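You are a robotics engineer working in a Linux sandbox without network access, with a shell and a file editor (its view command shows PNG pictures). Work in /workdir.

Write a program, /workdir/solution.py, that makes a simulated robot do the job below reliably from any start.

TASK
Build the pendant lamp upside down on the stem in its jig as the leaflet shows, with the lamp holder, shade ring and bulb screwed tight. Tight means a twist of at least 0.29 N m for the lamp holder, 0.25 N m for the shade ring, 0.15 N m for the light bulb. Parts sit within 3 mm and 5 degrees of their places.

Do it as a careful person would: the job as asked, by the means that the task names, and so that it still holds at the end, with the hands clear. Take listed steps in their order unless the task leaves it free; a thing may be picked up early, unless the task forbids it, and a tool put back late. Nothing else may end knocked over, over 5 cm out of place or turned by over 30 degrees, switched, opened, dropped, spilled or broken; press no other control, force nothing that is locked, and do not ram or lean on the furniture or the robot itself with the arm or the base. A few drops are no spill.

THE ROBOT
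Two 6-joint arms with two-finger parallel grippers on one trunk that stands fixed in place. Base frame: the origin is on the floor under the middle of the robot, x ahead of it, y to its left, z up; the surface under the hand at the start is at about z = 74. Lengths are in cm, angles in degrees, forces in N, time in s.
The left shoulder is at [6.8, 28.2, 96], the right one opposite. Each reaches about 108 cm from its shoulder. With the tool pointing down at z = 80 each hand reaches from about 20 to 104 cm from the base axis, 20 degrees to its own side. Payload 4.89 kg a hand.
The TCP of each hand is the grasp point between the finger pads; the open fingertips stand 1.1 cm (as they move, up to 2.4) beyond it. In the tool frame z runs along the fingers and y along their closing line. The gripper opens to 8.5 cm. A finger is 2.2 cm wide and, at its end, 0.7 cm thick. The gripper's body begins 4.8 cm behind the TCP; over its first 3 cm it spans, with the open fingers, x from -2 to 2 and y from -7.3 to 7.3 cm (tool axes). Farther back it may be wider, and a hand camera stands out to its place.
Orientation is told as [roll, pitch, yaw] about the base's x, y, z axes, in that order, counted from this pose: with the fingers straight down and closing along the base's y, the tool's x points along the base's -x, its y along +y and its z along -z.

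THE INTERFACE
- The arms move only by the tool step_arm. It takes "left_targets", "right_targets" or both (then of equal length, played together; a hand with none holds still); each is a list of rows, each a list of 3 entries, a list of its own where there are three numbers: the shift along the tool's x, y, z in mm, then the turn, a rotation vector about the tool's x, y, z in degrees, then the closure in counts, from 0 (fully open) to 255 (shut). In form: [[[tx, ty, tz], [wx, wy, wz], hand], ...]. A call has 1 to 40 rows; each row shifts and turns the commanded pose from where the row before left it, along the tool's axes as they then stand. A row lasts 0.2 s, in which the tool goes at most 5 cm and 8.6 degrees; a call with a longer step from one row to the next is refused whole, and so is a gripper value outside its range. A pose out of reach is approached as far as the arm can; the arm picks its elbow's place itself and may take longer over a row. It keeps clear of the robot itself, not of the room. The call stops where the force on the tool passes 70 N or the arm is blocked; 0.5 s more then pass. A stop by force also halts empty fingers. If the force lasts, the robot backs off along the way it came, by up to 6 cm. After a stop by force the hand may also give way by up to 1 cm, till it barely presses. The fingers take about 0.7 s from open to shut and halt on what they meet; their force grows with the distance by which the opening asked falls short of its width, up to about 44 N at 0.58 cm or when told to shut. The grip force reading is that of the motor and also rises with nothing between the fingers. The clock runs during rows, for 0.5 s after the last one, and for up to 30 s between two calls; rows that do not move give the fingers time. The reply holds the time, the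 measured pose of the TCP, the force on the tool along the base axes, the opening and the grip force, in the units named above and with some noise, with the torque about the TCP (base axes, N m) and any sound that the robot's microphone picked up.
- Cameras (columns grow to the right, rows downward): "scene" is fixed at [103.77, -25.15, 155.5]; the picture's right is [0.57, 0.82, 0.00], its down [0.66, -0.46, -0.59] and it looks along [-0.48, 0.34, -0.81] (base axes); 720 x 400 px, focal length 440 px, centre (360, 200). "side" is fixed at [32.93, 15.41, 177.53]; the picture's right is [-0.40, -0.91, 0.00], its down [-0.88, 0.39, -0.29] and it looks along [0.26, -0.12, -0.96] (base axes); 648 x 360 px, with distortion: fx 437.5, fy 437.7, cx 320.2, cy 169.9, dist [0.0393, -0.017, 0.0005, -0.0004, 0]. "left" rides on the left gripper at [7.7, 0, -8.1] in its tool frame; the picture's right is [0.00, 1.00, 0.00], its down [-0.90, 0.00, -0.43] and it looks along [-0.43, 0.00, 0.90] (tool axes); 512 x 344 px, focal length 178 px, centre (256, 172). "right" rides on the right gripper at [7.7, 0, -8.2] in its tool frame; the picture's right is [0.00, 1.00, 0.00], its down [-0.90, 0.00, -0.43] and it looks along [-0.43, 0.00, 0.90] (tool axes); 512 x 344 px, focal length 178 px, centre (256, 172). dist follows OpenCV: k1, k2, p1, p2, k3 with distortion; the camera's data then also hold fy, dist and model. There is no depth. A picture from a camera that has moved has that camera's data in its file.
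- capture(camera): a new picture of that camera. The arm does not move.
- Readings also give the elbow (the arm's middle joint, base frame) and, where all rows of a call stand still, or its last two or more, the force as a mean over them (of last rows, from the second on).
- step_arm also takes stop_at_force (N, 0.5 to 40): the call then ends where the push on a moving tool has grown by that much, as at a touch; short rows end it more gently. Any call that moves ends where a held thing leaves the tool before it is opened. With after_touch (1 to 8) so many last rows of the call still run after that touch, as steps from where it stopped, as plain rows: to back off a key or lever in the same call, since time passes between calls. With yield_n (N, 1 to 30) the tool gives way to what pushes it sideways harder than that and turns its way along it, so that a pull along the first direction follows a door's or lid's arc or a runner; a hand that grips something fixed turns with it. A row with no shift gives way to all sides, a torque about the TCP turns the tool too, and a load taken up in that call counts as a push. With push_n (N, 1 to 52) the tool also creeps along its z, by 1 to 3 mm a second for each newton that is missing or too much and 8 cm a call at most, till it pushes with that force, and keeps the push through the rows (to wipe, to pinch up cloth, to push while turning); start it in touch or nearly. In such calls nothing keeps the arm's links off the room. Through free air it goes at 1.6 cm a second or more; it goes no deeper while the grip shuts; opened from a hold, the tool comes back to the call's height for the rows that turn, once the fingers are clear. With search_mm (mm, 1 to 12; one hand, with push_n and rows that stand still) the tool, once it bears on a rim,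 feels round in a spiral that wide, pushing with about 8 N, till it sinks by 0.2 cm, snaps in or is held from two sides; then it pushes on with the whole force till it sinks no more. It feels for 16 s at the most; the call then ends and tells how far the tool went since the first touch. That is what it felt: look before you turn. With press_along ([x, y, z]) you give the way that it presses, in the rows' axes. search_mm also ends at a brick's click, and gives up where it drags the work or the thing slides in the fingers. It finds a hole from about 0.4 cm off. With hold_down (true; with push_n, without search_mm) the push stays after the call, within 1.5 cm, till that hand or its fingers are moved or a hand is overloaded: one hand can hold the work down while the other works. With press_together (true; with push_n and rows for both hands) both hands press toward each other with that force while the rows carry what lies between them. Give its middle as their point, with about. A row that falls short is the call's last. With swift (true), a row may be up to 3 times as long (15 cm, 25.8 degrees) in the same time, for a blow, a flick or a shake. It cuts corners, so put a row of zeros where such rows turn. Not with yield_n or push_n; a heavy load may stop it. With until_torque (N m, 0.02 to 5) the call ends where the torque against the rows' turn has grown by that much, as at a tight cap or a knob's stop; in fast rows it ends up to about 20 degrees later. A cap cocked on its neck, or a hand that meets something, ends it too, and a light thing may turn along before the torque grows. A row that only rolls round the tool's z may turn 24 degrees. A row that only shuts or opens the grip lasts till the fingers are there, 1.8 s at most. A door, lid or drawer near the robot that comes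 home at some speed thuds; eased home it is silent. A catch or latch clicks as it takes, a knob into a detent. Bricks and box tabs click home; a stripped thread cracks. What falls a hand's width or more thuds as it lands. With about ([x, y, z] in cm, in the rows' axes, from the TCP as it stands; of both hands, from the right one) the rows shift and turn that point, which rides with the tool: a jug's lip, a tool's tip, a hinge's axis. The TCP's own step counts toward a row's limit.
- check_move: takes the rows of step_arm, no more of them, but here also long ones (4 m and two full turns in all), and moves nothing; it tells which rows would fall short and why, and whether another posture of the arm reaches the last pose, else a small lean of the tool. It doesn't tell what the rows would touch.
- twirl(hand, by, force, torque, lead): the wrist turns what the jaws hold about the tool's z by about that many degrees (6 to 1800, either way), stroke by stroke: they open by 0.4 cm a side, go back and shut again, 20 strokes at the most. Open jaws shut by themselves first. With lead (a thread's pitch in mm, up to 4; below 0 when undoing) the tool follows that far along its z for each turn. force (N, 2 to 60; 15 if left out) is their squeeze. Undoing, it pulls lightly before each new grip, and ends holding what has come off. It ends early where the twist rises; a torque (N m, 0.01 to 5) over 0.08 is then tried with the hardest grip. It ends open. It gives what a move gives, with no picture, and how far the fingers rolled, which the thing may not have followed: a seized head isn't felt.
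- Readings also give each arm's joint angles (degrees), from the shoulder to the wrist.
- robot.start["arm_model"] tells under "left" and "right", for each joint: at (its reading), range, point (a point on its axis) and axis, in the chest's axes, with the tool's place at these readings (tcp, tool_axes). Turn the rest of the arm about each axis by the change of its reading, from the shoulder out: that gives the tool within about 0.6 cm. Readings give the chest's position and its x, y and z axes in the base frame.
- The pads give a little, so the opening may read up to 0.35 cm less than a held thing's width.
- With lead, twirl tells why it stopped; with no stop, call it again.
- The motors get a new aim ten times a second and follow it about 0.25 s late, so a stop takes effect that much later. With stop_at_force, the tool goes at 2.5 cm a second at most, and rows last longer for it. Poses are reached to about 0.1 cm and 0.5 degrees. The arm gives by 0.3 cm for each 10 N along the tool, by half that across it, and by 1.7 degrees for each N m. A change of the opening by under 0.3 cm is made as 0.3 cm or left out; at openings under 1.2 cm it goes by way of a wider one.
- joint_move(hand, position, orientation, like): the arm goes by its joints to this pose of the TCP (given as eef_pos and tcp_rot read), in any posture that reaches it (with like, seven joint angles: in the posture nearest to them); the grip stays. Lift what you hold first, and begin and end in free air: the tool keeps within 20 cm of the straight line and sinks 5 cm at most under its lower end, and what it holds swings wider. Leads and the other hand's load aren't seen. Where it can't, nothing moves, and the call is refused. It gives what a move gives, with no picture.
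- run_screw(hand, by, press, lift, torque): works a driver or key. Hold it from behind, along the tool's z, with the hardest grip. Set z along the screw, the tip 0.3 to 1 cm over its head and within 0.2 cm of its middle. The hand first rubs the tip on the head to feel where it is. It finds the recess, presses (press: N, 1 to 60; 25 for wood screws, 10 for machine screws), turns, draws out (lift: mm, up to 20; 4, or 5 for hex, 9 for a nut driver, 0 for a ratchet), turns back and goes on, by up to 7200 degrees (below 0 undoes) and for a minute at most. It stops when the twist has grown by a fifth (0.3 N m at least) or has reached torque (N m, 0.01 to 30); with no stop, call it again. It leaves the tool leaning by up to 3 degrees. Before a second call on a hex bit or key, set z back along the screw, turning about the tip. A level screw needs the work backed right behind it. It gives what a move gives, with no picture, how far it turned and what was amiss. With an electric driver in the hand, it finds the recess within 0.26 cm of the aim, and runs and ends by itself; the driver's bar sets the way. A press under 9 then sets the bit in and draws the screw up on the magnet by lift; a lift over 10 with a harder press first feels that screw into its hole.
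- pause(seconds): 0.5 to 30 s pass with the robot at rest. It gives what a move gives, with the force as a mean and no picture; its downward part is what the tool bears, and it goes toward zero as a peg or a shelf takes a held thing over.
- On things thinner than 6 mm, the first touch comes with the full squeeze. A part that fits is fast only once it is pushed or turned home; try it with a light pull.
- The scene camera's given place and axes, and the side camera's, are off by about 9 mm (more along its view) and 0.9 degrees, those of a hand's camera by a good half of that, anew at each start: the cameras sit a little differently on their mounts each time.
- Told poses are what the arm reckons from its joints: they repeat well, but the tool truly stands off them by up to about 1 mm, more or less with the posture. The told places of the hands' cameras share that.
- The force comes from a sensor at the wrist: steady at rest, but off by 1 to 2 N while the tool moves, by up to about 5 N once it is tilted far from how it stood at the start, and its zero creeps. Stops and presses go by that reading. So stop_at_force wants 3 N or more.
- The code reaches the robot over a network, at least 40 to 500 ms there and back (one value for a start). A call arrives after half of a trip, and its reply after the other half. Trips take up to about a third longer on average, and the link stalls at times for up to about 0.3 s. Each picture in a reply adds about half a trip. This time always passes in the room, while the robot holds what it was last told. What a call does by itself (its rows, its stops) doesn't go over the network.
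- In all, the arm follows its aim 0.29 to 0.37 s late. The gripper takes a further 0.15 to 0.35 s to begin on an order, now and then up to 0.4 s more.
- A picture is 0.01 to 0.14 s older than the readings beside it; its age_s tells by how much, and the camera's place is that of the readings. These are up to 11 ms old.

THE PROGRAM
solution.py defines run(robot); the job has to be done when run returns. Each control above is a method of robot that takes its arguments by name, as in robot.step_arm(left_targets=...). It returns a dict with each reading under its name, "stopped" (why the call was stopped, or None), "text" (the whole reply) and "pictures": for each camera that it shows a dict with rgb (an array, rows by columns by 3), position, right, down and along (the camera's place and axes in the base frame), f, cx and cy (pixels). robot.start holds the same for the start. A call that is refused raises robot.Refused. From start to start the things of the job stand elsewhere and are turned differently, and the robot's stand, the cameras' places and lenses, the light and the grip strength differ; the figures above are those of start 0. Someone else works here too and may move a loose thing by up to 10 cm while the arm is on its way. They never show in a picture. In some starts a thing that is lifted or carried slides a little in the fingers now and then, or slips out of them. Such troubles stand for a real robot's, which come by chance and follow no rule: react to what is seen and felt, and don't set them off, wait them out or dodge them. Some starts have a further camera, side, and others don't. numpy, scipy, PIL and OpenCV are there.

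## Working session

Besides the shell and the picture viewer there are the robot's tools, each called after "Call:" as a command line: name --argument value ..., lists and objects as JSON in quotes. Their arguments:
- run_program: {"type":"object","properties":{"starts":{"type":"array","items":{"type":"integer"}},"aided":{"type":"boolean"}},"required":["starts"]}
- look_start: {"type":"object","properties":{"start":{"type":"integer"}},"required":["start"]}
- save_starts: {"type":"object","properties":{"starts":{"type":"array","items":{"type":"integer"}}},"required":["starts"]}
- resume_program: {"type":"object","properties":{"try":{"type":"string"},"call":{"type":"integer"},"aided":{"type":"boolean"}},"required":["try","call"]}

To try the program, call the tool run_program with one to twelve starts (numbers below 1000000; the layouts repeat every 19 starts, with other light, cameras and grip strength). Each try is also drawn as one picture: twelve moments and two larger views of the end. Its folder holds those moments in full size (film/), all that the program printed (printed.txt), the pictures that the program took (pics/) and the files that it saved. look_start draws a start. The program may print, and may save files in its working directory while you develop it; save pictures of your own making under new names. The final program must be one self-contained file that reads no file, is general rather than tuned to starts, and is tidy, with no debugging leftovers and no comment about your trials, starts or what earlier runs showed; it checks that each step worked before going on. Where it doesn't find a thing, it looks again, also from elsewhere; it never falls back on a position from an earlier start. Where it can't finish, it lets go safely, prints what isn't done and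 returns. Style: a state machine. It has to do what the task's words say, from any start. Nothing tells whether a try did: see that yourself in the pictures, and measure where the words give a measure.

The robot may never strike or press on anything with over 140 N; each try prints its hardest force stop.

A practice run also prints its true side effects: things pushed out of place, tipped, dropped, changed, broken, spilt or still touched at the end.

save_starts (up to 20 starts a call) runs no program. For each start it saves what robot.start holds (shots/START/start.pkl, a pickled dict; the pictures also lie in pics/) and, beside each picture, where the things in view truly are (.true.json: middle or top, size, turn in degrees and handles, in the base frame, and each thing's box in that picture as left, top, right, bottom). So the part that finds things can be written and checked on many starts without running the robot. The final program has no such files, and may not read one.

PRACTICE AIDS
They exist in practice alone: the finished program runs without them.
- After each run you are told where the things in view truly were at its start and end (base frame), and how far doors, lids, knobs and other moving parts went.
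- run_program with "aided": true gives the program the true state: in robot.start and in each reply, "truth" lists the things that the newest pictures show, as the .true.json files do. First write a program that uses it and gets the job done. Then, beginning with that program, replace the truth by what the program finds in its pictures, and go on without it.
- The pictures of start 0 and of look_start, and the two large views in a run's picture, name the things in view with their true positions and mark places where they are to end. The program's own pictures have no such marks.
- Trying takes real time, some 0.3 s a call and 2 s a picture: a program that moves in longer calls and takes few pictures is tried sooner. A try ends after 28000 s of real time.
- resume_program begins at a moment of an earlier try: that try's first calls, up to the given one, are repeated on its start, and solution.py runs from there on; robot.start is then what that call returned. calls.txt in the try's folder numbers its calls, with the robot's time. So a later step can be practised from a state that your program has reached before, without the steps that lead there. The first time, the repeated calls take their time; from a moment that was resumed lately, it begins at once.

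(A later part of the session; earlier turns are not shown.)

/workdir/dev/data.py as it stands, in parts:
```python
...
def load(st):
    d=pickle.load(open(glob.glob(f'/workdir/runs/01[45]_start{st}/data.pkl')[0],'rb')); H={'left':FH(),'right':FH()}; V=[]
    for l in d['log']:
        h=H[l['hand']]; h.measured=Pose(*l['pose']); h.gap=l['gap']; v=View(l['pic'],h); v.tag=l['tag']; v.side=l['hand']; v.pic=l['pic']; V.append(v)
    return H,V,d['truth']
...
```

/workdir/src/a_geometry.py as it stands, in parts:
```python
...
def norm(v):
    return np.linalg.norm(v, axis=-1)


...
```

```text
truly, at the end (base frame, cm): brass spacer middle [62.0, 0.0, 79.5], turned -67.0 degrees; brass cup middle [62.0, 0.0, 81.4], turned 66.0 degrees; fibre washer middle [61.9, 0.0, 83.3], turned -97.0 degrees; fibre washer middle [62.1, 0.0, 84.0], turned -101.0 degrees; glass shade middle [62.1, -0.1, 85.3], turned -87.0 degrees; lamp holder middle [62.0, 0.0, 83.7], turned -93.0 degrees; shade ring middle [62.0, 0.0, 84.9], turned -9.0 degrees; light bulb middle [62.0, 0.0, 88.6], turned -57.0 degrees
, 1.0, -0.3] T[-0.15, -0.01, 0.03] g5.52/0  
   #420 824s r n1  [62.03, 0.03, 91.84] [0.1, -0.3, 120.0] F[0.0, 0.3, -0.2] T[-0.06, 0.02, 0.02] g4.44/17  
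   #421 831s r n30 {'push_n': 4, 'until_torque': 0.1} [62.01, -0.02, 91.57] [0.1, 0.1, -119.9] F[-2.1, -3.6, 4.4] T[-0.27, -0.12, 0.06] g4.44/17  
   #422 833s r n1  [62.01, -0.03, 91.57] [0.1, 0.1, -120.0] F[0.1, 1.0, 0.0] T[-0.12, 0.03, 0.03] g5.40/0  
   #423 834s r n2  [62.14, 0.1, 91.33] [-0.4, 0.2, -120.0] F[-0.2, 0.7, -0.5] T[-0.06, -0.01, 0.02] g5.40/0  
   #424 836s r n2  [61.96, 0.08, 91.5] [0.1, -0.4, -120.0] F[0.3, 0.4, -0.2] T[-0.02, 0.04, 0.01] g5.40/0  
   #425 839s r n13  [61.98, 0.08, 91.51] [-0.1, 0.2, 120.2] F[0.6, 0.4, -0.7] T[-0.04, 0.06, 0.01] g5.40/0  
   #426 841s r n1  [61.98, 0.08, 91.54] [-0.1, 0.2, 120.1] F[0.2, 0.5, -0.4] T[-0.06, 0.02, 0.0] g4.44/18  
   #427 846s r n30 {'push_n': 4, 'until_torque': 0.1} [62.1, 0.02, 91.43] [0.0, -0.1, 5.0] F[1.0, 0.9, -0.1] T[-0.16, 0.1, -0.1] g4.44/18 STOP 
   #428 847s r n2  [62.1, 0.02, 91.43] [0.0, -0.1, 3.6] F[0.6, 0.2, 0.1] T[-0.07, 0.06, 0.14] g4.44/18  
   #429 848s r n2  [62.1, 0.01, 91.43] [0.0, -0.1, 1.4] F[0.7, -0.3, -0.5] T[0.02, 0.1, 0.17] g4.44/18  
   #430 850s r n2  [62.1, 0.01, 91.42] [0.0, -0.1, -0.4] F[0.2, 0.1, -0.4] T[-0.02, 0.07, 0.12] g4.44/18  
   #431 851s r n2  [62.1, 0.01, 91.42] [0.0, -0.1, -2.4] F[0.9, -0.3, -0.4] T[0.03, 0.11, 0.2] g4.44/18  
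   #432 852s r n2  [62.1, 0.0, 91.42] [0.0, -0.1, -4.4] F[0.3, 0.3, -0.7] T[-0.07, 0.04, 0.19] g4.44/18  
   #433 853s r n2  [62.1, 0.0, 91.42] [0.0, -0.1, -6.5] F[0.4, 0.8, -0.6] T[-0.13, 0.08, 0.22] g4.44/17  
   #434 855s r n2  [62.1, 0.0, 91.42] [0.0, -0.1, -8.1] F[0.7, 0.9, -0.5] T[-0.16, 0.09, 0.24] g4.44/18  
   #435 856s r n1  [62.1, 0.0, 91.42] [0.0, -0.1, -8.7] F[0.4, 1.2, -0.2] T[-0.16, 0.05, 0.03] g5.71/0  
   #436 858s r n7  [62.11, -0.03, 100.4] [0.0, -0.1, -8.7] F[0.5, 0.5, -0.3] T[-0.07, 0.09, 0.0] g5.71/0  
   cpu 0.2
== inspect (call 436, 858s, step 7)
   #437 860s r n1  [62.11, -0.03, 100.4] [0.0, -0.1, -8.7] F[0.5, 0.6, -0.2] T[-0.09, 0.08, 0.01] g8.52/0  
   LOOK 64
      settle1 bulb mid [62.03  0.   88.74] axis [-0. -0.  1.] tilt 0.2 m0.50 moved [-0.02 -0.02  0.08]  ERR [0.03 0.   0.14] truetilt 0
The bulb is in its place.
   cpu 0.1
== choose (call 438, 860s, step 8)
   cpu 0.0
== finish (call 438, 860s, step 8)
   #439 864s r n14  [52.15, -45.99, 108.07] [-0.1, 0.1, 0.3] F[0.0, 0.8, 0.0] T[-0.08, 0.02, 0.01] g8.52/0  
   cpu 0.0
The lamp is built.

start 45: the program ran to its end; ended at 3695 s after 2197 calls; force stops 0; side effects: none; picture: runs/018_start45/film.png
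truly, at the start (base frame, cm): brass spacer middle [54.6, -16.9, 74.9], turned -111.0 degrees; brass cup middle [50.2, -9.0, 75.0], turned -146.0 degrees; fibre washer middle [51.4, -24.6, 75.0], turned -91.0 degrees; fibre washer middle [53.3, -38.5, 74.7], turned -66.0 degrees; glass shade middle [66.6, 16.2, 75.8], turned -144.0 degrees; lamp holder middle [53.4, 33.8, 77.0], turned 103.0 degrees; shade ring middle [62.1, -21.0, 74.7], turned 74.0 degrees; light bulb middle [75.4, -18.4, 75.9], turned -20.0 degrees
truly, at the end (base frame, cm): brass spacer middle [62.0, -5.0, 79.5], turned -111.0 degrees; brass cup middle [62.0, -5.0, 81.4], turned -146.0 degrees; fibre washer middle [62.0, -5.0, 83.3], turned -98.0 degrees; fibre washer middle [62.0, -4.8, 84.0], turned -75.0 degrees; glass shade middle [62.1, -5.1, 85.3], turned -154.0 degrees; lamp holder middle [62.0, -5.0, 83.7], turned -134.0 degrees; shade ring middle [62.0, -5.0, 84.9], turned 170.0 degrees; light bulb middle [59.9, -8.6, 85.9], turned -128.0 degrees
, 46.0, 108.12] [0.2, 0.0, 0.1] F[-0.7, -1.9, -1.0] T[0.25, -0.12, -0.01] g8.51/0  
   #2170 3635s r n7  [52.01, -35.94, 108.0] [0.2, 0.2, 24.7] F[0.8, 0.4, 0.3] T[-0.06, 0.11, 0.02] g8.51/0  
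   #2171 3636s r n1  [52.01, -35.96, 108.0] [0.2, 0.2, 24.7] F[0.6, 0.3, 0.5] T[-0.03, 0.08, 0.01] g8.51/0  
   LOOK 137
   #2173 3639s r n9  [52.07, -11.9, 108.07] [0.2, 0.3, 24.7] F[1.8, -0.1, 0.7] T[0.04, 0.26, 0.03] g8.51/0  
   #2174 3641s r n1  [52.08, -11.92, 108.07] [0.2, 0.2, 24.7] F[1.7, -0.2, 0.6] T[0.05, 0.25, 0.02] g8.51/0  
   LOOK 138
   #2176 3644s r n11  [51.95, -45.96, 108.04] [0.1, 0.1, 0.1] F[1.5, 1.0, 0.3] T[-0.13, 0.22, 0.01] g8.51/0  
   #2177 3647s l n7  [51.97, 35.97, 108.1] [0.2, 0.0, -24.7] F[-0.7, -1.5, -1.3] T[0.18, -0.09, 0.01] g8.51/0  
   #2178 3648s l n1  [51.97, 35.98, 108.1] [0.2, 0.0, -24.7] F[-0.6, -1.4, -1.2] T[0.16, -0.08, 0.02] g8.51/0  
   LOOK 139
   #2180 3652s l n9  [51.99, 11.95, 107.98] [0.2, 0.1, -25.2] F[-0.5, -1.3, -1.0] T[0.15, -0.07, 0.03] g8.51/0  
   #2181 3653s l n1  [51.98, 11.95, 107.98] [0.2, 0.1, -25.2] F[-0.5, -1.3, -1.0] T[0.16, -0.08, 0.01] g8.51/0  
   LOOK 140
   #2183 3666s l n11  [51.98, 45.99, 108.07] [0.0, 0.2, 0.0] F[-0.7, -1.6, -0.9] T[0.18, -0.12, 0.02] g8.51/0  
   #2184 3669s r n9  [70.05, -35.94, 107.93] [-0.1, 0.4, -25.2] F[1.4, 0.4, -0.2] T[-0.05, 0.21, 0.03] g8.51/0  
   #2185 3670s r n1  [70.03, -35.95, 107.95] [-0.1, 0.3, -25.2] F[1.6, 0.5, -0.2] T[-0.05, 0.23, 0.02] g8.51/0  
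   LOOK 141
   #2187 3674s r n9  [70.09, -11.9, 108.0] [-0.1, 0.3, -25.2] F[1.4, -0.3, -0.1] T[0.04, 0.19, 0.02] g8.51/0  
   #2188 3675s r n1  [70.09, -11.92, 108.0] [-0.1, 0.3, -25.2] F[1.1, -0.5, 0.1] T[0.06, 0.14, 0.02] g8.51/0  
   LOOK 142
   #2190 3679s r n12  [52.01, -45.9, 108.0] [0.0, 0.3, -0.4] F[1.9, 0.5, 0.1] T[-0.07, 0.28, -0.01] g8.51/0  
   #2191 3682s l n9  [70.0, 35.93, 108.0] [0.2, 0.2, 24.9] F[-0.5, -1.8, -1.0] T[0.2, -0.08, 0.0] g8.51/0  
   #2192 3683s l n1  [70.0, 35.95, 108.01] [0.2, 0.2, 24.9] F[-0.7, -1.7, -1.0] T[0.19, -0.11, 0.01] g8.51/0  
   LOOK 143
   #2194 3687s l n9  [69.99, 11.96, 107.96] [0.2, 0.2, 24.9] F[-0.9, -1.4, -1.0] T[0.18, -0.12, 0.01] g8.51/0  
   #2195 3688s l n1  [69.99, 11.96, 107.95] [0.2, 0.2, 24.9] F[-0.8, -1.7, -0.9] T[0.21, -0.12, 0.02] g8.51/0  
   LOOK 144
survey: the bulb is not to be found
== finish (call 2196, 3688s, step 7)
   #2197 3695s l n12  [51.96, 45.98, 108.02] [0.1, 0.3, 0.0] F[-0.8, -1.7, -1.1] T[0.21, -0.14, 0.0] g8.51/0  
   cpu 0.0
Not done: bulb

start 46: the program ran to its end; ended at 1101 s after 621 calls; force stops 0; side effects: none; picture: runs/018_start46/film.png
truly, at the start (base frame, cm): brass spacer middle [50.5, -22.3, 74.9], turned 126.0 degrees; brass cup middle [46.4, 0.9, 75.0], turned -135.0 degrees; fibre washer middle [60.3, -37.7, 74.2], turned -72.0 degrees; fibre washer middle [51.5, -40.2, 75.0], turned -86.0 degrees; glass shade middle [64.7, 23.4, 75.8], turned 152.0 degrees; lamp holder middle [48.4, 23.6, 77.0], turned -5.0 degrees; shade ring middle [47.6, -10.1, 74.7], turned 105.0 degrees; light bulb middle [74.1, -25.9, 75.9], turned 21.0 degrees; pendant leaflet middle [90.1, -17.4, 87.3], turned -89.0 degrees; safety goggles middle [97.2, -63.9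, 77.7], turned -65.0 degrees
truly, at the end (base frame, cm): brass spacer middle [62.0, -15.0, 79.5], turned 125.0 degrees; brass cup middle [62.0, -15.0, 81.4], turned -136.0 degrees; fibre washer middle [61.9, -15.1, 83.3], turned -72.0 degrees; fibre washer middle [61.9, -14.9, 86.0], turned -82.0 degrees; glass shade middle [62.1, -15.1, 85.3], turned 154.0 degrees; lamp holder middle [62.0, -15.0, 83.7], turned 125.0 degrees; shade ring middle [47.6, -10.1, 74.7], turned 105.0 degrees; light bulb middle [62.6, -44.9, 78.3], turned 179.0 degrees
2.05, 46.08, 108.07] [-0.1, 0.0, 0.2] F[0.8, -0.2, -0.3] T[0.03, 0.17, 0.0] g8.50/0  
   #594 1056s r n7  [52.03, -36.0, 108.03] [-0.1, -0.3, 25.0] F[0.1, -0.7, 0.1] T[0.09, 0.0, 0.0] g8.50/0  
   #595 1057s r n1  [52.03, -36.02, 108.03] [-0.1, -0.3, 25.0] F[0.1, -1.0, 0.0] T[0.14, 0.0, 0.0] g8.50/0  
   LOOK 134
   #597 1060s r n9  [52.07, -12.0, 107.95] [0.0, -0.2, 25.0] F[-0.3, -1.2, -0.1] T[0.16, -0.04, 0.0] g8.50/0  
   #598 1061s r n1  [52.07, -12.02, 107.96] [0.0, -0.2, 25.0] F[-0.1, -1.0, -0.1] T[0.14, -0.02, 0.01] g8.50/0  
   LOOK 135
   #600 1065s r n11  [51.95, -45.96, 108.03] [0.1, -0.1, 0.0] F[-0.6, 0.0, 0.6] T[-0.01, -0.07, -0.01] g8.50/0  
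   #601 1067s l n7  [52.05, 36.03, 108.07] [0.0, 0.0, -25.0] F[0.6, 0.1, 0.5] T[0.0, 0.17, 0.0] g8.50/0  
   #602 1068s l n1  [52.04, 36.04, 108.07] [0.0, 0.0, -25.0] F[0.5, 0.1, 0.5] T[0.01, 0.15, 0.0] g8.50/0  
   LOOK 136
   #604 1071s l n9  [52.01, 12.01, 108.07] [0.0, 0.0, -25.0] F[-0.1, -0.5, 0.0] T[0.11, 0.07, 0.01] g8.50/0  
   #605 1072s l n1  [52.02, 12.03, 108.08] [0.0, 0.0, -25.0] F[-0.1, -0.2, 0.0] T[0.06, 0.07, 0.01] g8.50/0  
   LOOK 137
   #607 1077s l n11  [51.98, 46.06, 107.98] [-0.3, -0.1, -0.1] F[0.3, -0.1, -0.3] T[0.02, 0.09, 0.02] g8.50/0  
   #608 1080s r n9  [70.01, -35.97, 108.03] [-0.1, 0.0, -25.2] F[-0.4, -0.6, 0.0] T[0.06, -0.07, -0.01] g8.50/0  
   #609 1080s r n1  [70.0, -36.0, 108.04] [-0.1, 0.0, -25.2] F[-1.0, -0.5, 0.0] T[0.06, -0.15, -0.01] g8.50/0  
   LOOK 138
   #611 1084s r n9  [70.12, -11.99, 108.02] [-0.1, 0.0, -25.2] F[-0.4, -0.7, 0.1] T[0.1, -0.08, 0.0] g8.50/0  
   #612 1085s r n1  [70.11, -11.99, 108.01] [-0.1, 0.0, -25.2] F[-0.5, -0.3, 0.0] T[0.04, -0.08, 0.0] g8.50/0  
   LOOK 139
   #614 1088s r n12  [51.97, -45.95, 108.07] [0.3, -0.1, -0.3] F[0.2, -0.7, -0.6] T[0.11, 0.01, 0.0] g8.50/0  
   #615 1091s l n9  [70.01, 35.99, 108.04] [0.1, 0.1, 25.3] F[0.0, -0.4, -0.3] T[0.06, 0.07, 0.02] g8.50/0  
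   #616 1092s l n1  [69.99, 36.02, 108.06] [0.1, 0.0, 25.2] F[0.1, -0.2, -0.2] T[0.04, 0.09, 0.02] g8.50/0  
   LOOK 140
   #618 1096s l n9  [70.08, 12.0, 108.07] [0.1, 0.0, 25.3] F[0.2, 0.1, -0.3] T[0.0, 0.09, 0.02] g8.50/0  
   #619 1096s l n1  [70.07, 12.01, 108.07] [0.1, 0.0, 25.2] F[0.1, 0.4, -0.4] T[-0.03, 0.1, 0.01] g8.50/0  
   LOOK 141
survey: the washer is not to be found
== finish (call 620, 1096s, step 5)
   #621 1101s l n12  [52.04, 45.97, 108.03] [0.0, 0.0, 0.1] F[0.7, -0.2, 0.1] T[0.03, 0.14, 0.0] g8.50/0  
   cpu 0.0
Not done: washer, shade ring, bulb

start 47: the program ran to its end; ended at 935 s after 447 calls; force stops 0; side effects: none; picture: runs/018_start47/film.png
truly, at the start (base frame, cm): brass spacer middle [61.2, 24.6, 74.9], turned -145.0 degrees; brass cup middle [50.7, 14.3, 75.0], turned -5.0 degrees; fibre washer middle [49.3, -6.8, 74.2], turned -58.0 degrees; fibre washer middle [52.0, -25.9, 74.9], turned -83.0 degrees; glass shade middle [59.3, 42.7, 75.8], turned 28.0 degrees; lamp holder middle [72.9, 4.4, 77.0], turned 171.0 degrees; shade ring middle [42.9, -21.2, 74.7], turned -148.0 degrees; light bulb middle [78.2, -29.0, 75.9], turned -3.0 degrees; pendant leaflet middle [88.1, 0.0, 87.3], turned -91.0 degrees
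truly, at the end (base frame, cm): brass spacer middle [62.0, 5.0, 79.5], turned -146.0 degrees; brass cup middle [61.9, 5.0, 81.4], turned -6.0 degrees; fibre washer middle [62.0, 4.9, 83.3], turned -68.0 degrees; fibre washer middle [62.0, 5.0, 84.0], turned -92.0 degrees; glass shade middle [62.1, 5.0, 85.3], turned 15.0 degrees; lamp holder middle [62.0, 5.0, 83.7], turned -73.0 degrees; shade ring middle [62.0, 5.0, 84.9], turned -43.0 degrees; light bulb middle [62.0, 5.0, 88.6], turned -78.0 degrees
0.2, 119.8] F[0.3, 0.1, -0.2] T[-0.02, 0.06, 0.0] g4.44/20  
   #428 897s r n30 {'push_n': 4, 'until_torque': 0.1} [61.94, 5.11, 91.32] [0.2, 0.0, -120.0] F[1.7, 3.8, 2.2] T[-0.12, -0.12, 0.03] g4.44/20  
   #429 899s r n1  [61.93, 5.12, 91.32] [0.2, 0.0, -120.1] F[0.8, 0.0, 0.5] T[0.01, 0.13, 0.0] g5.47/0  
   #430 901s r n2  [61.9, 5.02, 91.22] [-0.3, -0.1, -120.1] F[0.6, 0.0, 0.1] T[0.0, 0.13, 0.02] g5.47/0  
   #431 904s r n13  [61.9, 4.95, 91.23] [0.4, 0.0, 120.2] F[0.2, 0.6, 0.1] T[-0.07, 0.04, 0.01] g5.47/0  
   #432 906s r n1  [61.98, 5.0, 91.3] [0.6, -0.4, 120.0] F[0.2, 0.4, 2.7] T[-0.05, 0.02, -0.01] g4.44/20  
   #433 912s r n30 {'push_n': 4, 'until_torque': 0.1} [61.85, 5.04, 91.18] [0.5, 0.5, 22.8] F[0.2, 0.4, 0.6] T[-0.04, -0.03, -0.08] g4.44/20 STOP 
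   #434 913s r n2  [61.85, 5.04, 91.18] [0.5, 0.6, 20.9] F[0.4, -0.2, 0.1] T[0.03, 0.0, 0.1] g4.44/20  
   #435 914s r n2  [61.85, 5.04, 91.18] [0.5, 0.6, 19.1] F[0.5, -0.2, -0.3] T[0.04, 0.08, 0.14] g4.44/19  
   #436 916s r n2  [61.85, 5.05, 91.17] [0.5, 0.6, 17.1] F[0.7, -0.1, 0.2] T[0.01, 0.09, 0.18] g4.44/20  
   #437 917s r n2  [61.84, 5.05, 91.17] [0.5, 0.6, 15.2] F[1.1, -0.3, 0.6] T[0.03, 0.14, 0.17] g4.44/20  
   #438 918s r n2  [61.84, 5.05, 91.17] [0.5, 0.6, 13.2] F[0.4, 0.2, 0.0] T[-0.05, 0.07, 0.21] g4.44/20  
   #439 920s r n2  [61.84, 5.05, 91.17] [0.5, 0.6, 11.3] F[0.5, -0.6, 0.5] T[0.09, 0.04, 0.21] g4.44/20  
   #440 921s r n2  [61.84, 5.06, 91.17] [0.5, 0.6, 9.5] F[0.5, 0.3, -0.2] T[-0.02, 0.07, 0.2] g4.44/21  
   #441 922s r n2  [61.84, 5.06, 91.16] [0.5, 0.6, 7.4] F[0.6, -0.4, 0.0] T[0.09, 0.06, 0.23] g4.44/20  
   #442 924s r n2  [61.84, 5.06, 91.16] [0.5, 0.6, 5.2] F[0.3, -0.2, 0.2] T[0.02, 0.04, 0.25] g4.44/20  
   #443 925s r n1  [61.84, 5.06, 91.16] [0.5, 0.6, 4.7] F[0.4, 0.1, -0.3] T[-0.02, 0.07, -0.01] g5.69/0  
   #444 928s r n8  [62.01, 4.96, 100.22] [0.5, 0.6, 4.7] F[-0.1, 0.5, -0.3] T[-0.09, -0.01, 0.02] g5.69/0  
   cpu 0.2
== inspect (call 444, 928s, step 7)
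   #445 930s r n1  [62.01, 4.97, 100.2] [0.5, 0.6, 4.7] F[-0.1, 0.0, 0.1] T[-0.02, -0.01, 0.01] g8.47/0  
   LOOK 72
      settle1 bulb mid [61.9   5.08 88.65] axis [-0.  0.  1.] tilt 0.2 m0.51 moved [-0.02  0.02  0.04]  ERR [-0.1   0.08  0.05] truetilt 0
The bulb is in its place.
   cpu 0.1
== choose (call 446, 930s, step 8)
   cpu 0.0
== finish (call 446, 930s, step 8)
   #447 935s r n16  [52.09, -45.99, 108.14] [-0.1, 0.2, 0.1] F[0.0, 0.5, -0.1] T[-0.07, 0.02, 0.0] g8.47/0  
   cpu 0.0
The lamp is built.

start 48: the program ran to its end; ended at 537 s after 309 calls; force stops 0; side effects: none; picture: runs/018_start48/film.png
truly, at the start (base frame, cm): brass spacer middle [63.1, 17.6, 74.9], turned 171.0 degrees; brass cup middle [50.2, 1.9, 75.0], turned -83.0 degrees; fibre washer middle [45.1, -16.4, 74.2], turned -96.0 degrees; fibre washer middle [54.9, -32.0, 74.7], turned -91.0 degrees; glass shade middle [63.2, 32.9, 75.8], turned -4.0 degrees; lamp holder middle [77.3, -5.0, 77.0], turned 162.0 degrees; shade ring middle [62.2, -23.1, 74.7], turned 135.0 degrees; light bulb middle [74.8, -25.7, 75.9], turned 39.0 degrees
truly, at the end (base frame, cm): brass spacer middle [62.0, -5.0, 79.5], turned 171.0 degrees; brass cup middle [62.0, -5.0, 81.4], turned -83.0 degrees; fibre washer middle [45.1, -16.4, 74.2], turned -96.0 degrees; fibre washer middle [54.9, -32.0, 74.7], turned -91.0 degrees; glass shade middle [63.2, 32.9, 75.8], turned -4.0 degrees; lamp holder middle [62.0, -5.0, 83.7], turned -68.0 degrees; shade ring middle [62.2, -23.1, 74.7], turned 135.0 degrees; light bulb middle [74.8, -25.7, 75.9], turned 39.0 degrees
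1/0  
   #297 513s l n7  [62.06, 36.0, 107.96] [0.0, -0.1, 0.3] F[-0.3, 0.7, 0.5] T[-0.12, -0.05, 0.01] g8.51/0  
   #298 514s l n1  [62.05, 36.02, 107.97] [0.0, -0.1, 0.3] F[-0.1, 0.6, 0.3] T[-0.1, -0.02, 0.01] g8.51/0  
   LOOK 64
   #300 516s l n9  [62.08, 12.03, 107.99] [0.0, -0.1, 0.3] F[-0.6, 0.9, -0.3] T[-0.11, -0.09, -0.01] g8.51/0  
   #301 518s l n1  [62.08, 12.03, 107.98] [0.0, -0.1, 0.3] F[-0.3, 0.6, -0.4] T[-0.07, -0.05, 0.01] g8.51/0  
   LOOK 65
   jig left [62.07 -5.   74.02] mount [-0.4   0.4  -0.11]
   jig right [62.02 -4.97 74.  ] mount [-0.45  0.14 -0.35]
   found jig mid [62.05 -4.98 77.79] axis [ 0. -0.  1.] tilt 0.0 m1.00
   found bulb stand mid [ 62.6  -34.96  74.88] axis [0. 0. 1.] tilt 0.0 m0.76
   found rails mid [ 51.54 -28.49  74.41] axis [ 0. -0.  1.] tilt 0.0 m0.58
   found shade mid [63.24 32.94 75.81] axis [0. 0. 1.] tilt 0.0 m0.66
   found shade ring mid [ 62.38 -23.05  74.76] axis [ 0. -0.  1.] tilt 0.0 m0.69
   found washer mid [ 54.98 -32.03  74.66] axis [ 0.14 -0.    0.99] tilt 8.3 m0.83
   found washer mid [ 45.16 -16.51  74.21] axis [-0.  0.  1.] tilt 0.0 m0.77
   found bulb mid [ 74.91 -25.58  75.95] axis [ 0.25 -0.95  0.18] tilt 79.7 m0.50
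   found spacer mid [62.1  -5.   79.52] axis [0. 0. 1.] tilt 0.0 m1.00
   found cup mid [62.07 -5.   81.42] axis [0. 0. 1.] tilt 0.0 m1.00
   found lamp holder mid [62.02 -4.97 83.7 ] axis [0. 0. 1.] tilt 0.0 m1.00
   cpu 7.0
== choose (call 302, 518s, step 3)
   #303 527s l n11  [52.02, 46.08, 108.03] [0.0, -0.1, 0.3] F[-0.5, 0.2, 0.3] T[-0.03, -0.08, 0.02] g8.51/0  
   errand right washer mid [ 45.16 -16.51  74.21] axis [-0.  0.  1.] tilt 0.0 m0.77 State.MOUNT yaw/lean (0.0, array([0., 0., 0.])) play 2.2 cost 0.00
   cpu 0.1
== pick (call 304, 527s, step 3)
   #305 531s r n13  [45.11, -16.54, 85.14] [0.1, -0.1, -0.2] F[0.4, -0.7, 0.7] T[0.09, 0.05, 0.02] g8.51/0  
   #306 532s r n1  [45.11, -16.54, 85.14] [0.1, -0.1, -0.2] F[0.3, -0.6, 0.6] T[0.09, 0.04, 0.01] g7.71/0  
   LOOK 66
      settle1 washer mid [ 45.18 -16.42  73.92] axis [-0.04 -0.    1.  ] tilt 2.2 m0.94 moved [ 0.02  0.09 -0.28]  ERR [ 0.08 -0.02 -0.28] truetilt 0
pick: there is no room to take the washer
== finish (call 307, 532s, step 3)
   #308 536s r n14  [51.9, -46.08, 108.16] [0.1, -0.1, -0.2] F[0.3, -0.3, 0.3] T[0.04, 0.06, -0.01] g7.71/0  
   #309 537s r n2  [51.99, -45.93, 108.02] [0.1, -0.1, -0.2] F[0.7, -0.6, 0.8] T[0.07, 0.11, 0.0] g7.71/0  
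   cpu 0.0
Not done: washer, shade, washer, shade ring, bulb

start 49: the program ran to its end; ended at 987 s after 531 calls; force stops 0; side effects: none; picture: runs/018_start49/film.png
truly, at the start (base frame, cm): brass spacer middle [68.9, 8.5, 74.9], turned -116.0 degrees; brass cup middle [47.0, 5.7, 75.0], turned 159.0 degrees; fibre washer middle [63.6, -24.9, 74.2], turned -114.0 degrees; fibre washer middle [49.5, -34.2, 75.0], turned -92.0 degrees; glass shade middle [70.3, 22.2, 75.8], turned -112.0 degrees; lamp holder middle [48.7, 25.3, 77.0], turned 48.0 degrees; shade ring middle [73.8, -9.9, 74.7], turned -149.0 degrees; light bulb middle [42.1, -20.6, 75.9], turned 179.0 degrees
truly, at the end (base frame, cm): brass spacer middle [61.9, -5.0, 79.5], turned -117.0 degrees; brass cup middle [62.0, -5.0, 81.4], turned 157.0 degrees; fibre washer middle [61.9, -5.0, 83.3], turned -122.0 degrees; fibre washer middle [61.9, -5.0, 84.0], turned -101.0 degrees; glass shade middle [62.0, -5.2, 85.3], turned -117.0 degrees; lamp holder middle [62.0, -5.0, 83.7], turned 157.0 degrees; shade ring middle [62.0, -5.0, 84.9], turned -48.0 degrees; light bulb middle [62.0, -5.0, 88.6], turned -114.0 degrees
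.0] F[1.1, 1.4, 3.6] T[-0.17, 0.09, 0.02] g4.44/18  
   #512 955s r n1  [62.04, -5.04, 91.2] [-0.3, -0.3, -120.0] F[0.5, 1.2, 0.4] T[-0.15, 0.09, 0.0] g5.48/0  
   #513 956s r n2  [62.02, -5.04, 91.2] [0.0, 0.1, -120.0] F[0.5, 0.9, 0.5] T[-0.12, 0.09, -0.01] g5.48/0  
   #514 959s r n13  [62.01, -5.04, 91.2] [-0.1, -0.2, 120.0] F[1.7, 0.2, -0.7] T[-0.05, 0.24, -0.01] g5.48/0  
   #515 961s r n1  [62.0, -5.01, 91.24] [-0.2, 0.0, 120.0] F[0.9, 0.7, 0.1] T[-0.07, 0.1, -0.02] g4.44/19  
   #516 966s r n30 {'push_n': 4, 'until_torque': 0.1} [62.06, -5.04, 91.12] [0.0, -0.5, 6.3] F[0.4, 1.3, 0.7] T[-0.14, 0.08, -0.11] g4.44/18 STOP 
   #517 967s r n2  [62.06, -5.04, 91.12] [-0.1, -0.5, 4.9] F[0.9, 0.7, 0.1] T[-0.11, 0.12, 0.11] g4.44/19  
   #518 968s r n2  [62.06, -5.04, 91.11] [-0.1, -0.5, 2.9] F[1.0, 0.8, 0.4] T[-0.12, 0.15, 0.12] g4.44/18  
   #519 970s r n2  [62.06, -5.04, 91.11] [-0.1, -0.5, 1.0] F[0.9, 0.6, 0.1] T[-0.11, 0.12, 0.14] g4.44/18  
   #520 971s r n2  [62.06, -5.04, 91.11] [-0.1, -0.5, -1.1] F[0.2, 0.4, -0.2] T[-0.08, 0.03, 0.18] g4.44/19  
   #521 972s r n2  [62.06, -5.04, 91.11] [0.0, -0.5, -3.0] F[0.2, -0.2, 0.4] T[0.02, 0.03, 0.2] g4.44/18  
   #522 973s r n2  [62.06, -5.04, 91.11] [0.0, -0.5, -5.1] F[0.6, 0.1, 0.2] T[-0.03, 0.08, 0.2] g4.44/18  
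   #523 974s r n2  [62.06, -5.04, 91.1] [0.0, -0.5, -7.1] F[0.4, 0.5, 0.7] T[-0.08, 0.07, 0.22] g4.44/19  
   #524 976s r n2  [62.06, -5.04, 91.1] [0.0, -0.5, -8.9] F[0.3, 0.5, -0.2] T[-0.1, 0.04, 0.22] g4.44/18  
   #525 977s r n2  [62.06, -5.04, 91.1] [0.0, -0.5, -11.1] F[0.4, 0.0, 0.2] T[-0.03, 0.04, 0.24] g4.44/19  
   #526 978s r n1  [62.06, -5.04, 91.1] [0.0, -0.5, -11.2] F[0.1, 0.2, 0.4] T[-0.03, 0.02, -0.01] g5.68/0  
   #527 980s r n7  [61.98, -5.05, 100.11] [0.0, -0.5, -11.2] F[1.0, 0.5, -0.1] T[-0.08, 0.15, -0.02] g5.68/0  
   cpu 0.2
== inspect (call 527, 980s, step 7)
   #528 982s r n1  [61.98, -5.05, 100.12] [0.0, -0.5, -11.2] F[0.8, 0.6, -0.4] T[-0.09, 0.12, -0.02] g8.48/0  
   LOOK 91
      settle1 bulb mid [62.02 -5.02 88.71] axis [-0.  0.  1.] tilt 0.1 m0.43 moved [-0.01  0.02  0.11]  ERR [ 0.02 -0.02  0.11] truetilt 0
The bulb is in its place.
   cpu 0.1
== choose (call 529, 982s, step 8)
   cpu 0.0
== finish (call 529, 982s, step 8)
   #530 986s r n13  [52.17, -46.05, 107.99] [-0.1, 0.1, 0.1] F[1.1, -0.1, -0.4] T[0.03, 0.18, -0.01] g8.48/0  
   #531 987s r n2  [52.05, -45.97, 108.0] [-0.1, 0.1, 0.1] F[1.1, 0.6, -0.1] T[-0.08, 0.17, -0.01] g8.48/0  
   cpu 0.0
The lamp is built.
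```

```bash
cd /workdir; for s in $(seq 38 49); do echo "--- $s"; grep -nE "^[a-z_]+: |Traceback|Error" runs/018_start$s/printed.txt | cut -c1-200 | awk -F: '{k=$2":"$3; if(k!=p) print; p=k}' | head -12; done
```

```text
--- 38
--- 39
134:mount: the left hand was stopped in row 7 (left hand): the held thing left the tool; the commanded pose is now the measured one
519:choose: there is no way to take hold of the bulb
--- 40
241:pick: there is no room to take the washer
398:stand: the bulb does not go into its stand
--- 41
372:pick: there is no room to take the washer
2157:screw: the bulb does not get tight
2208:survey: the bulb is not to be found
--- 42
115:pick: the cup is no longer where it was
178:mount: the left hand was stopped in row 8 (left hand): the held thing left the tool; the commanded pose is now the measured one
363:mount: the right hand was stopped in row 9 (right hand): the held thing left the tool; the commanded pose is now the measured one
406:pick: there is no room to take the washer
--- 43
241:pick: there is no room to take the washer
--- 44
--- 45
2057:screw: the bulb does not get tight
2105:survey: the bulb is not to be found
--- 46
116:pick: the cup is no longer where it was
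469:mount: the right hand was stopped in row 15 (right hand): the held thing left the tool; the commanded pose is now the measured one
518:survey: the washer is not to be found
--- 47
114:pick: the cup is no longer where it was
385:mount: the left hand was stopped in row 5 (left hand): the held thing left the tool; the commanded pose is now the measured one
--- 48
233:pick: there is no room to take the washer
--- 49
115:pick: the cup is no longer where it was
291:pick: there is no room to take the washer
```

```bash
cd /workdir; cat > dev/loads.py <<'E'
import pickle,sys,glob,numpy as np
np.set_printoptions(suppress=True,precision=2,linewidth=200)
for d in sorted(glob.glob('runs/%s_start*'%sys.argv[1])):
    L=pickle.load(open(d+'/log.pkl','rb')); print('---',d); prev=None
    for i,e in enumerate(L):
        if not e['load']: continue
        name,p,R=e['load']; tp,tR=e['tool']
        c=[t for t in e['truth'] if t['name'].split()[-1]==name.split()[-1]]
        if not c: print(i,name,'no truth'); continue
        t=min(c,key=lambda t:np.linalg.norm(np.array(t['centre'])-tp))
        q=(np.array(t['centre'])-tp)@tR
        if e['state']=='pick': prev=None; print(); print('  ',i,name[-6:],end=' ')
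        if prev is None or np.linalg.norm(q-prev)>0.17: print('[%d]'%i,q,'t',t['tilt'],'g%.2f'%e['gap'],end=' '); prev=q
    print()
E
python3 dev/loads.py 018 | cut -c1-260
```

```text
--- runs/018_start38

   18 spacer [18] [0.09 0.02 1.91] t 0 g2.39 
   23 cup [23] [0.11 0.01 1.53] t 0 g5.76 
   28 holder [28] [ 0.11 -0.01  2.99] t 0 g3.80 
   33 washer [33] [-0.06  0.03  1.84] t 0 g5.47 
   38 bulb [38] [0.91 0.03 2.48] t 80 g4.45 
   42 shade [42] [ 0.3  -7.59  4.  ] t 1 g0.52 
   47 washer [47] [0.04 0.01 1.91] t 0 g5.36 
   52 e ring [52] [ 0.05 -0.    1.82] t 0 g4.75 
   57 bulb [57] [0.32 0.04 2.82] t 0 g4.48 [58] [0.21 0.18 2.7 ] t 5 g4.45 
--- runs/018_start39

   18 spacer [18] [0.06 0.01 1.83] t 0 g2.18 
   23 cup [23] [ 0.04 -0.03  1.47] t 0 g5.62 
   30 cup [30] [0.01 0.02 1.56] t 0 g5.59 
   35 holder [35] [-0.08  0.03  3.07] t 0 g3.81 
   40 washer [40] [0.09 0.03 1.85] t 0 g5.40 
   45 shade [45] [-0.39 -7.54  4.1 ] t 0 g0.44 
   50 washer [50] [ 0.02 -0.04  1.96] t 0 g5.48 
   55 e ring [55] [-0.03  0.    1.86] t 0 g4.74 
--- runs/018_start40

   18 spacer [18] [ 0.08 -0.05  1.9 ] t 0 g2.24 
   23 cup [23] [0.1  0.05 1.43] t 0 g5.80 
   28 holder [28] [-0.1  -0.01  3.06] t 0 g3.84 
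   43 washer [43] [ 0.01 -0.02  1.92] t 0 g5.47 
   48 bulb [48] [0.91 0.04 2.4 ] t 80 g4.49 
--- runs/018_start41

   18 spacer [18] [-0.03 -0.09  1.86] t 0 g2.23 
   23 cup [23] [ 0.03 -0.03  1.48] t 0 g5.80 
   28 holder [28] [-0.09  0.03  3.1 ] t 0 g3.72 
   33 washer [33] [-0.02 -0.08  1.92] t 0 g5.39 
   38 bulb [38] [0.87 0.08 2.58] t 79 g4.43 
   42 shade [42] [-0.41 -7.49  4.11] t 1 g0.47 
   52 washer [52] [-0.06 -0.04  1.86] t 0 g5.33 
   57 e ring [57] [ 0.06 -0.01  1.9 ] t 0 g4.80 
   62 bulb [62] [ 0.16 -0.01  2.78] t 0 g4.40 
--- runs/018_start42

   18 spacer [18] [-0.03  0.05  1.8 ] t 0 g2.36 
   29 cup [29] [-0.03  0.05  1.42] t 0 g5.72 
   36 cup [36] [ 0.06 -0.02  1.12] t 180 g5.76 
   41 holder [41] [-0.07 -0.04  3.  ] t 0 g3.80 
   46 washer [46] [-0.07 -0.05  1.86] t 0 g5.36 
--- runs/018_start43

   18 spacer [18] [ 0.08 -0.02  1.76] t 0 g2.24 [19] [ 0.09 -0.    2.06] t 1 g2.21 
   23 cup [23] [-0.    0.06  1.4 ] t 0 g5.78 
   28 holder [28] [ 0.1  -0.02  3.  ] t 0 g3.80 
   48 washer [48] [-0.02  0.04  1.89] t 0 g5.35 
   53 bulb [53] [1.9  0.   1.14] t 80 g4.46 
   57 bulb [57] [0.94 0.04 2.5 ] t 79 g4.39 
   61 shade [61] [ 0.4  -7.48  4.07] t 1 g0.26 
   66 washer [66] [0.02 0.05 1.87] t 13 g5.48 
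   71 e ring [71] [-0.12 -0.05  1.89] t 0 g4.72 [72] [ 0.04 -0.01  1.84] t 0 g4.72 
   76 bulb [76] [ 0.13 -0.02  2.72] t 0 g4.36 [77] [ 0.24 -0.15  2.64] t 5 g4.46 
--- runs/018_start44

   18 spacer [18] [-0.03  0.01  1.85] t 0 g2.23 
   23 cup [23] [0.2  0.03 1.45] t 0 g5.76 
   28 holder [28] [ 0.16 -0.02  3.13] t 1 g3.79 [29] [-0.    0.07  3.09] t 0 g3.79 
   33 washer [33] [-0.    0.02  1.88] t 0 g5.47 
   38 bulb [38] [0.95 0.07 2.4 ] t 79 g4.44 
   42 e ring [42] [-0.07  0.03  1.88] t 0 g4.75 
   46 shade [46] [ 0.73 -7.54  4.06] t 1 g0.36 
   51 washer [51] [ 0.03 -0.    1.97] t 0 g5.35 
   56 e ring [56] [ 0.15 -0.08  1.91] t 0 g4.75 
   61 bulb [61] [ 0.17 -0.1   2.92] t 2 g4.44 
--- runs/018_start45

   18 spacer [18] [ 0.07 -0.01  1.85] t 0 g2.39 
   23 cup [23] [-0.02 -0.02  1.4 ] t 0 g5.76 
   28 holder [28] [-0.    0.02  2.91] t 0 g3.72 
   33 washer [33] [0.03 0.03 1.84] t 0 g5.47 
   38 bulb [38] [ 1.01 -0.01  2.37] t 80 g4.41 
   42 shade [42] [ 0.17 -7.58  4.03] t 1 g0.51 
   47 washer [47] [0.12 0.01 1.77] t 10 g5.47 
   52 e ring [52] [ 0.07 -0.    1.88] t 0 g4.64 
   57 bulb [57] [0.3  0.05 2.76] t 0 g4.48 [59] [0.21 0.04 2.61] t 6 g4.48 
--- runs/018_start46

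   18 spacer [18] [ 0.06 -0.08  1.79] t 0 g2.34 
   29 cup [29] [-0.06  0.03  1.51] t 0 g5.63 
   34 holder [34] [0.09 0.03 2.99] t 0 g3.81 
   39 washer [39] [-0.08 -0.04  1.84] t 0 g5.49 
   44 bulb [44] [-1.69  0.    1.47] t 80 g4.48 
   48 bulb [48] [0.88 0.01 2.4 ] t 80 g4.48 
   52 shade [52] [-0.28 -7.5   4.05] t 1 g0.28 
   57 washer [57] [-0.11 -0.03  1.96] t 0 g5.49 
--- runs/018_start47

   18 spacer [18] [0.04 0.02 1.84] t 0 g2.35 
   29 cup [29] [ 0.11 -0.03  1.49] t 0 g5.76 
   34 holder [34] [ 0.07 -0.08  3.21] t 0 g3.79 
   39 washer [39] [-0.16 -0.04  1.82] t 0 g5.47 
   44 bulb [44] [0.83 0.05 2.42] t 80 g4.39 
   48 shade [48] [ 0.36 -7.52  4.04] t 1 g0.29 
   55 shade [55] [ 0.14 -7.48  4.07] t 1 g0.29 
   60 washer [60] [-0.11 -0.04  1.66] t 16 g5.44 
   65 e ring [65] [-0.05 -0.1   1.82] t 0 g4.80 [66] [ 0.14 -0.07  1.86] t 0 g4.75 
   70 bulb [70] [ 0.29 -0.09  2.66] t 0 g4.49 [71] [ 0.43 -0.18  2.54] t 5 g4.44 
--- runs/018_start48

   18 spacer [18] [ 0.14 -0.03  1.81] t 0 g2.36 
   23 cup [23] [0.06 0.01 1.39] t 0 g5.76 
   28 holder [28] [0.11 0.02 3.14] t 0 g3.76 
--- runs/018_start49

   18 spacer [18] [-0.04 -0.06  1.74] t 0 g2.24 
   29 cup [29] [ 0.11 -0.02  1.38] t 0 g5.64 
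   34 holder [34] [0.03 0.01 2.97] t 0 g3.80 [35] [ 0.59 -0.07  2.96] t 0 g3.80 
   60 washer [60] [0.03 0.03 1.8 ] t 0 g5.48 
   65 bulb [65] [0.95 0.04 2.45] t 80 g4.44 
   69 e ring [69] [0.14 0.   1.8 ] t 0 g4.76 
   73 shade [73] [-0.5  -7.47  4.07] t 1 g0.48 
   78 washer [78] [0.09 0.06 1.8 ] t 15 g5.48 
   83 e ring [83] [0.1  0.08 1.72] t 0 g4.80 
   88 bulb [88] [0.5  0.09 2.67] t 0 g4.44 
```

```bash
cd /workdir; for s in 39 42 46 47; do echo "--- $s"; grep -B7 -A3 "^mount: .*left the tool" runs/018_start$s/printed.txt | grep -v settle | cut -c1-230; done; echo; for s in 42 46 47 49; do echo "--- $s"; grep -B7 -A26 "no longer where" runs/018_start$s/printed.txt | grep -E "errand|found cup|settle|no longer" | cut -c1-200; done
```

```text
--- 39
   LOAD [ 0.03 -0.    1.42] [-0. -0. -1.]  ERR [0.01 0.03 0.05] truetilt 0
   cpu 1.0
== mount (call 88, 140s, step 1)
   #90 143s l n10  [65.69, -2.57, 85.61] [-0.3, -0.4, -0.1] F[0.0, -0.2, 0.3] T[0.03, 0.0, 0.0] g2.26/2 STOP heard: thud | stopped in row 7 (left hand): the held thing left the tool; the commanded pose is now the measured one
mount: the left hand was stopped in row 7 (left hand): the held thing left the tool; the commanded pose is now the measured one
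== recover (call 90, 143s, step 1)
   #91 144s l n3  [65.62, -2.56, 90.62] [-0.4, -0.3, -0.1] F[-0.1, -0.1, -0.1] T[0.0, -0.02, -0.01] g0.00/18  
   #92 146s r n3  [51.91, -45.99, 112.87] [-0.2, -0.1, 0.2] F[1.2, 0.0, -0.2] T[-0.01, 0.19, 0.0] g8.51/0  
--- 42
   LOAD [0.01 0.   1.41] [-0.  0. -1.]  ERR [-0.04 -0.05  0.01] truetilt 0
   cpu 0.7
== mount (call 109, 187s, step 1)
   #111 191s l n9  [61.82, 0.09, 87.67] [0.0, -0.6, 0.2] F[-0.3, 0.2, 0.1] T[-0.04, -0.04, 0.0] g0.00/26 STOP stopped in row 8 (left hand): the held thing left the tool; the commanded pose is now the measured one
mount: the left hand was stopped in row 8 (left hand): the held thing left the tool; the commanded pose is now the measured one
== recover (call 111, 191s, step 1)
   #112 192s l n3  [61.8, 0.09, 92.69] [0.1, -0.5, 0.2] F[-0.4, -0.1, 0.4] T[0.01, -0.07, -0.01] g0.00/36  
   #113 194s r n3  [52.06, -46.04, 112.95] [0.2, -0.2, -0.1] F[0.2, 0.5, -1.1] T[-0.06, 0.02, 0.0] g8.53/0  
--
   LOAD [-0.02 -0.01  1.87] [-0.  0. -1.]  ERR [-0.04  0.04 -0.01] truetilt 0
   cpu 0.8
== mount (call 230, 438s, step 3)
   #232 442s r n13  [61.75, -2.57, 94.22] [0.4, -0.2, -0.1] F[0.3, -0.3, 0.0] T[0.05, 0.03, -0.01] g3.92/1 STOP heard: thud | stopped in row 9 (right hand): the held thing left the tool; the commanded pose is now the measured one
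mount: the right hand was stopped in row 9 (right hand): the held thing left the tool; the commanded pose is now the measured one
== recover (call 232, 442s, step 3)
   #233 444s l n3  [52.02, 46.02, 113.06] [-0.1, 0.3, 0.0] F[-0.8, -0.2, -0.1] T[0.02, -0.12, -0.02] g8.53/0  
   #234 445s r n3  [61.72, -2.57, 99.22] [0.4, -0.2, -0.1] F[-0.1, 0.4, -0.7] T[-0.02, -0.03, 0.01] g0.00/36  
--- 46
   LOAD [-0.01 -0.    1.94] [-0.02  0.01 -1.  ]  ERR [-0.02  0.09  0.02] truetilt 0
   cpu 0.8
== mount (call 302, 569s, step 5)
   #304 574s r n18  [61.98, -14.88, 96.42] [0.4, -0.7, -60.0] F[-0.2, 0.6, 1.0] T[-0.07, -0.01, 0.03] g0.80/2 STOP heard: thud | stopped in row 15 (right hand): the held thing left the tool; the commanded pose is now the measured 
mount: the right hand was stopped in row 15 (right hand): the held thing left the tool; the commanded pose is now the measured one
== recover (call 304, 574s, step 5)
   #305 576s l n3  [52.0, 46.01, 112.95] [0.0, 0.1, -0.1] F[-0.2, 0.2, 0.0] T[0.01, 0.0, 0.02] g8.50/0  
   #306 577s r n3  [61.99, -14.9, 101.45] [0.5, -0.7, -60.0] F[-0.2, -0.6, 0.2] T[0.09, -0.04, 0.0] g0.00/22  
--- 47
   LOAD [ 0.34 -7.48  4.02] [ 0.01 -0.15 -0.99]  ERR [0.02 0.04 0.02] truetilt 1
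   cpu 0.9
== mount (call 246, 497s, step 4)
   #248 500s l n17  [60.25, 40.67, 85.06] [-9.4, 0.2, 0.0] F[0.6, -0.5, -0.1] T[0.04, 0.11, -0.02] g0.00/34 STOP stopped in row 5 (left hand): the held thing left the tool; the commanded pose is now the measured one
mount: the left hand was stopped in row 5 (left hand): the held thing left the tool; the commanded pose is now the measured one
== recover (call 248, 500s, step 4)
   #249 502s l n3  [60.25, 40.68, 90.1] [-9.4, 0.2, 0.0] F[0.0, -1.0, 0.0] T[0.13, 0.01, 0.0] g0.00/34  
   #250 503s r n3  [52.02, -46.0, 113.01] [0.0, -0.1, 0.3] F[0.4, -0.5, 0.2] T[0.08, 0.06, 0.0] g5.69/0  

--- 42
      settle1 cup mid [48.21  2.79 75.08] axis [-0.03  0.01  1.  ] tilt 1.8 m0.75 moved [-0.14  0.08  0.08]  ERR [ 0.01 -0.01  0.08] truetilt 0
      settle1 cup mid [48.21  2.79 75.  ] axis [-0.  0.  1.] tilt 0.0 m0.70 moved [-0.    0.01  0.  ]  ERR [ 0.01 -0.01  0.  ] truetilt 0
      settle2 cup mid [48.21  2.79 75.08] axis [-0.03  0.01  1.  ] tilt 1.7 m0.33 moved [ 0.   -0.    0.08]  ERR [-3.89 -7.71  0.08] truetilt 0
pick: the cup is no longer where it was
--- 46
      settle1 cup mid [46.48  0.84 74.86] axis [ 0.06 -0.06  1.  ] tilt 5.0 m0.74 moved [-0.03 -0.03 -0.14]  ERR [ 0.08 -0.06 -0.14] truetilt 0
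      settle2 cup mid [46.5   0.84 74.79] axis [ 0.05 -0.09  0.99] tilt 5.8 m0.34 moved [ 0.02  0.   -0.07]  ERR [-8.9  -2.86 -0.21] truetilt 0
pick: the cup is no longer where it was
--- 47
      settle1 cup mid [50.73 14.25 75.05] axis [-0.05  0.01  1.  ] tilt 2.9 m0.76 moved [-0.05  0.03  0.02]  ERR [ 0.03 -0.05  0.05] truetilt 0
      settle1 cup mid [50.72 14.25 75.03] axis [-0.  0.  1.] tilt 0.0 m0.73 moved [-0.01  0.01  0.  ]  ERR [ 0.02 -0.05  0.03] truetilt 0
      settle2 cup mid [50.73 14.25 75.05] axis [-0.05  0.01  1.  ] tilt 2.9 m0.34 moved [ 0.01 -0.01  0.03]  ERR [-5.97 -6.75  0.05] truetilt 0
pick: the cup is no longer where it was
--- 49
      settle1 cup mid [46.9   5.73 75.05] axis [-0.02  0.02  1.  ] tilt 1.7 m0.74 moved [-0.17 -0.01  0.1 ]  ERR [-0.1   0.03  0.05] truetilt 0
      settle1 cup mid [46.91  5.74 74.97] axis [-0.  0.  1.] tilt 0.0 m0.72 moved [0.   0.01 0.  ]  ERR [-0.09  0.04 -0.03] truetilt 0
      settle2 cup mid [46.9   5.73 75.04] axis [-0.02  0.02  1.  ] tilt 1.6 m0.33 moved [-0.01 -0.01  0.08]  ERR [-0.2   7.33  0.04] truetilt 0
pick: the cup is no longer where it was
```

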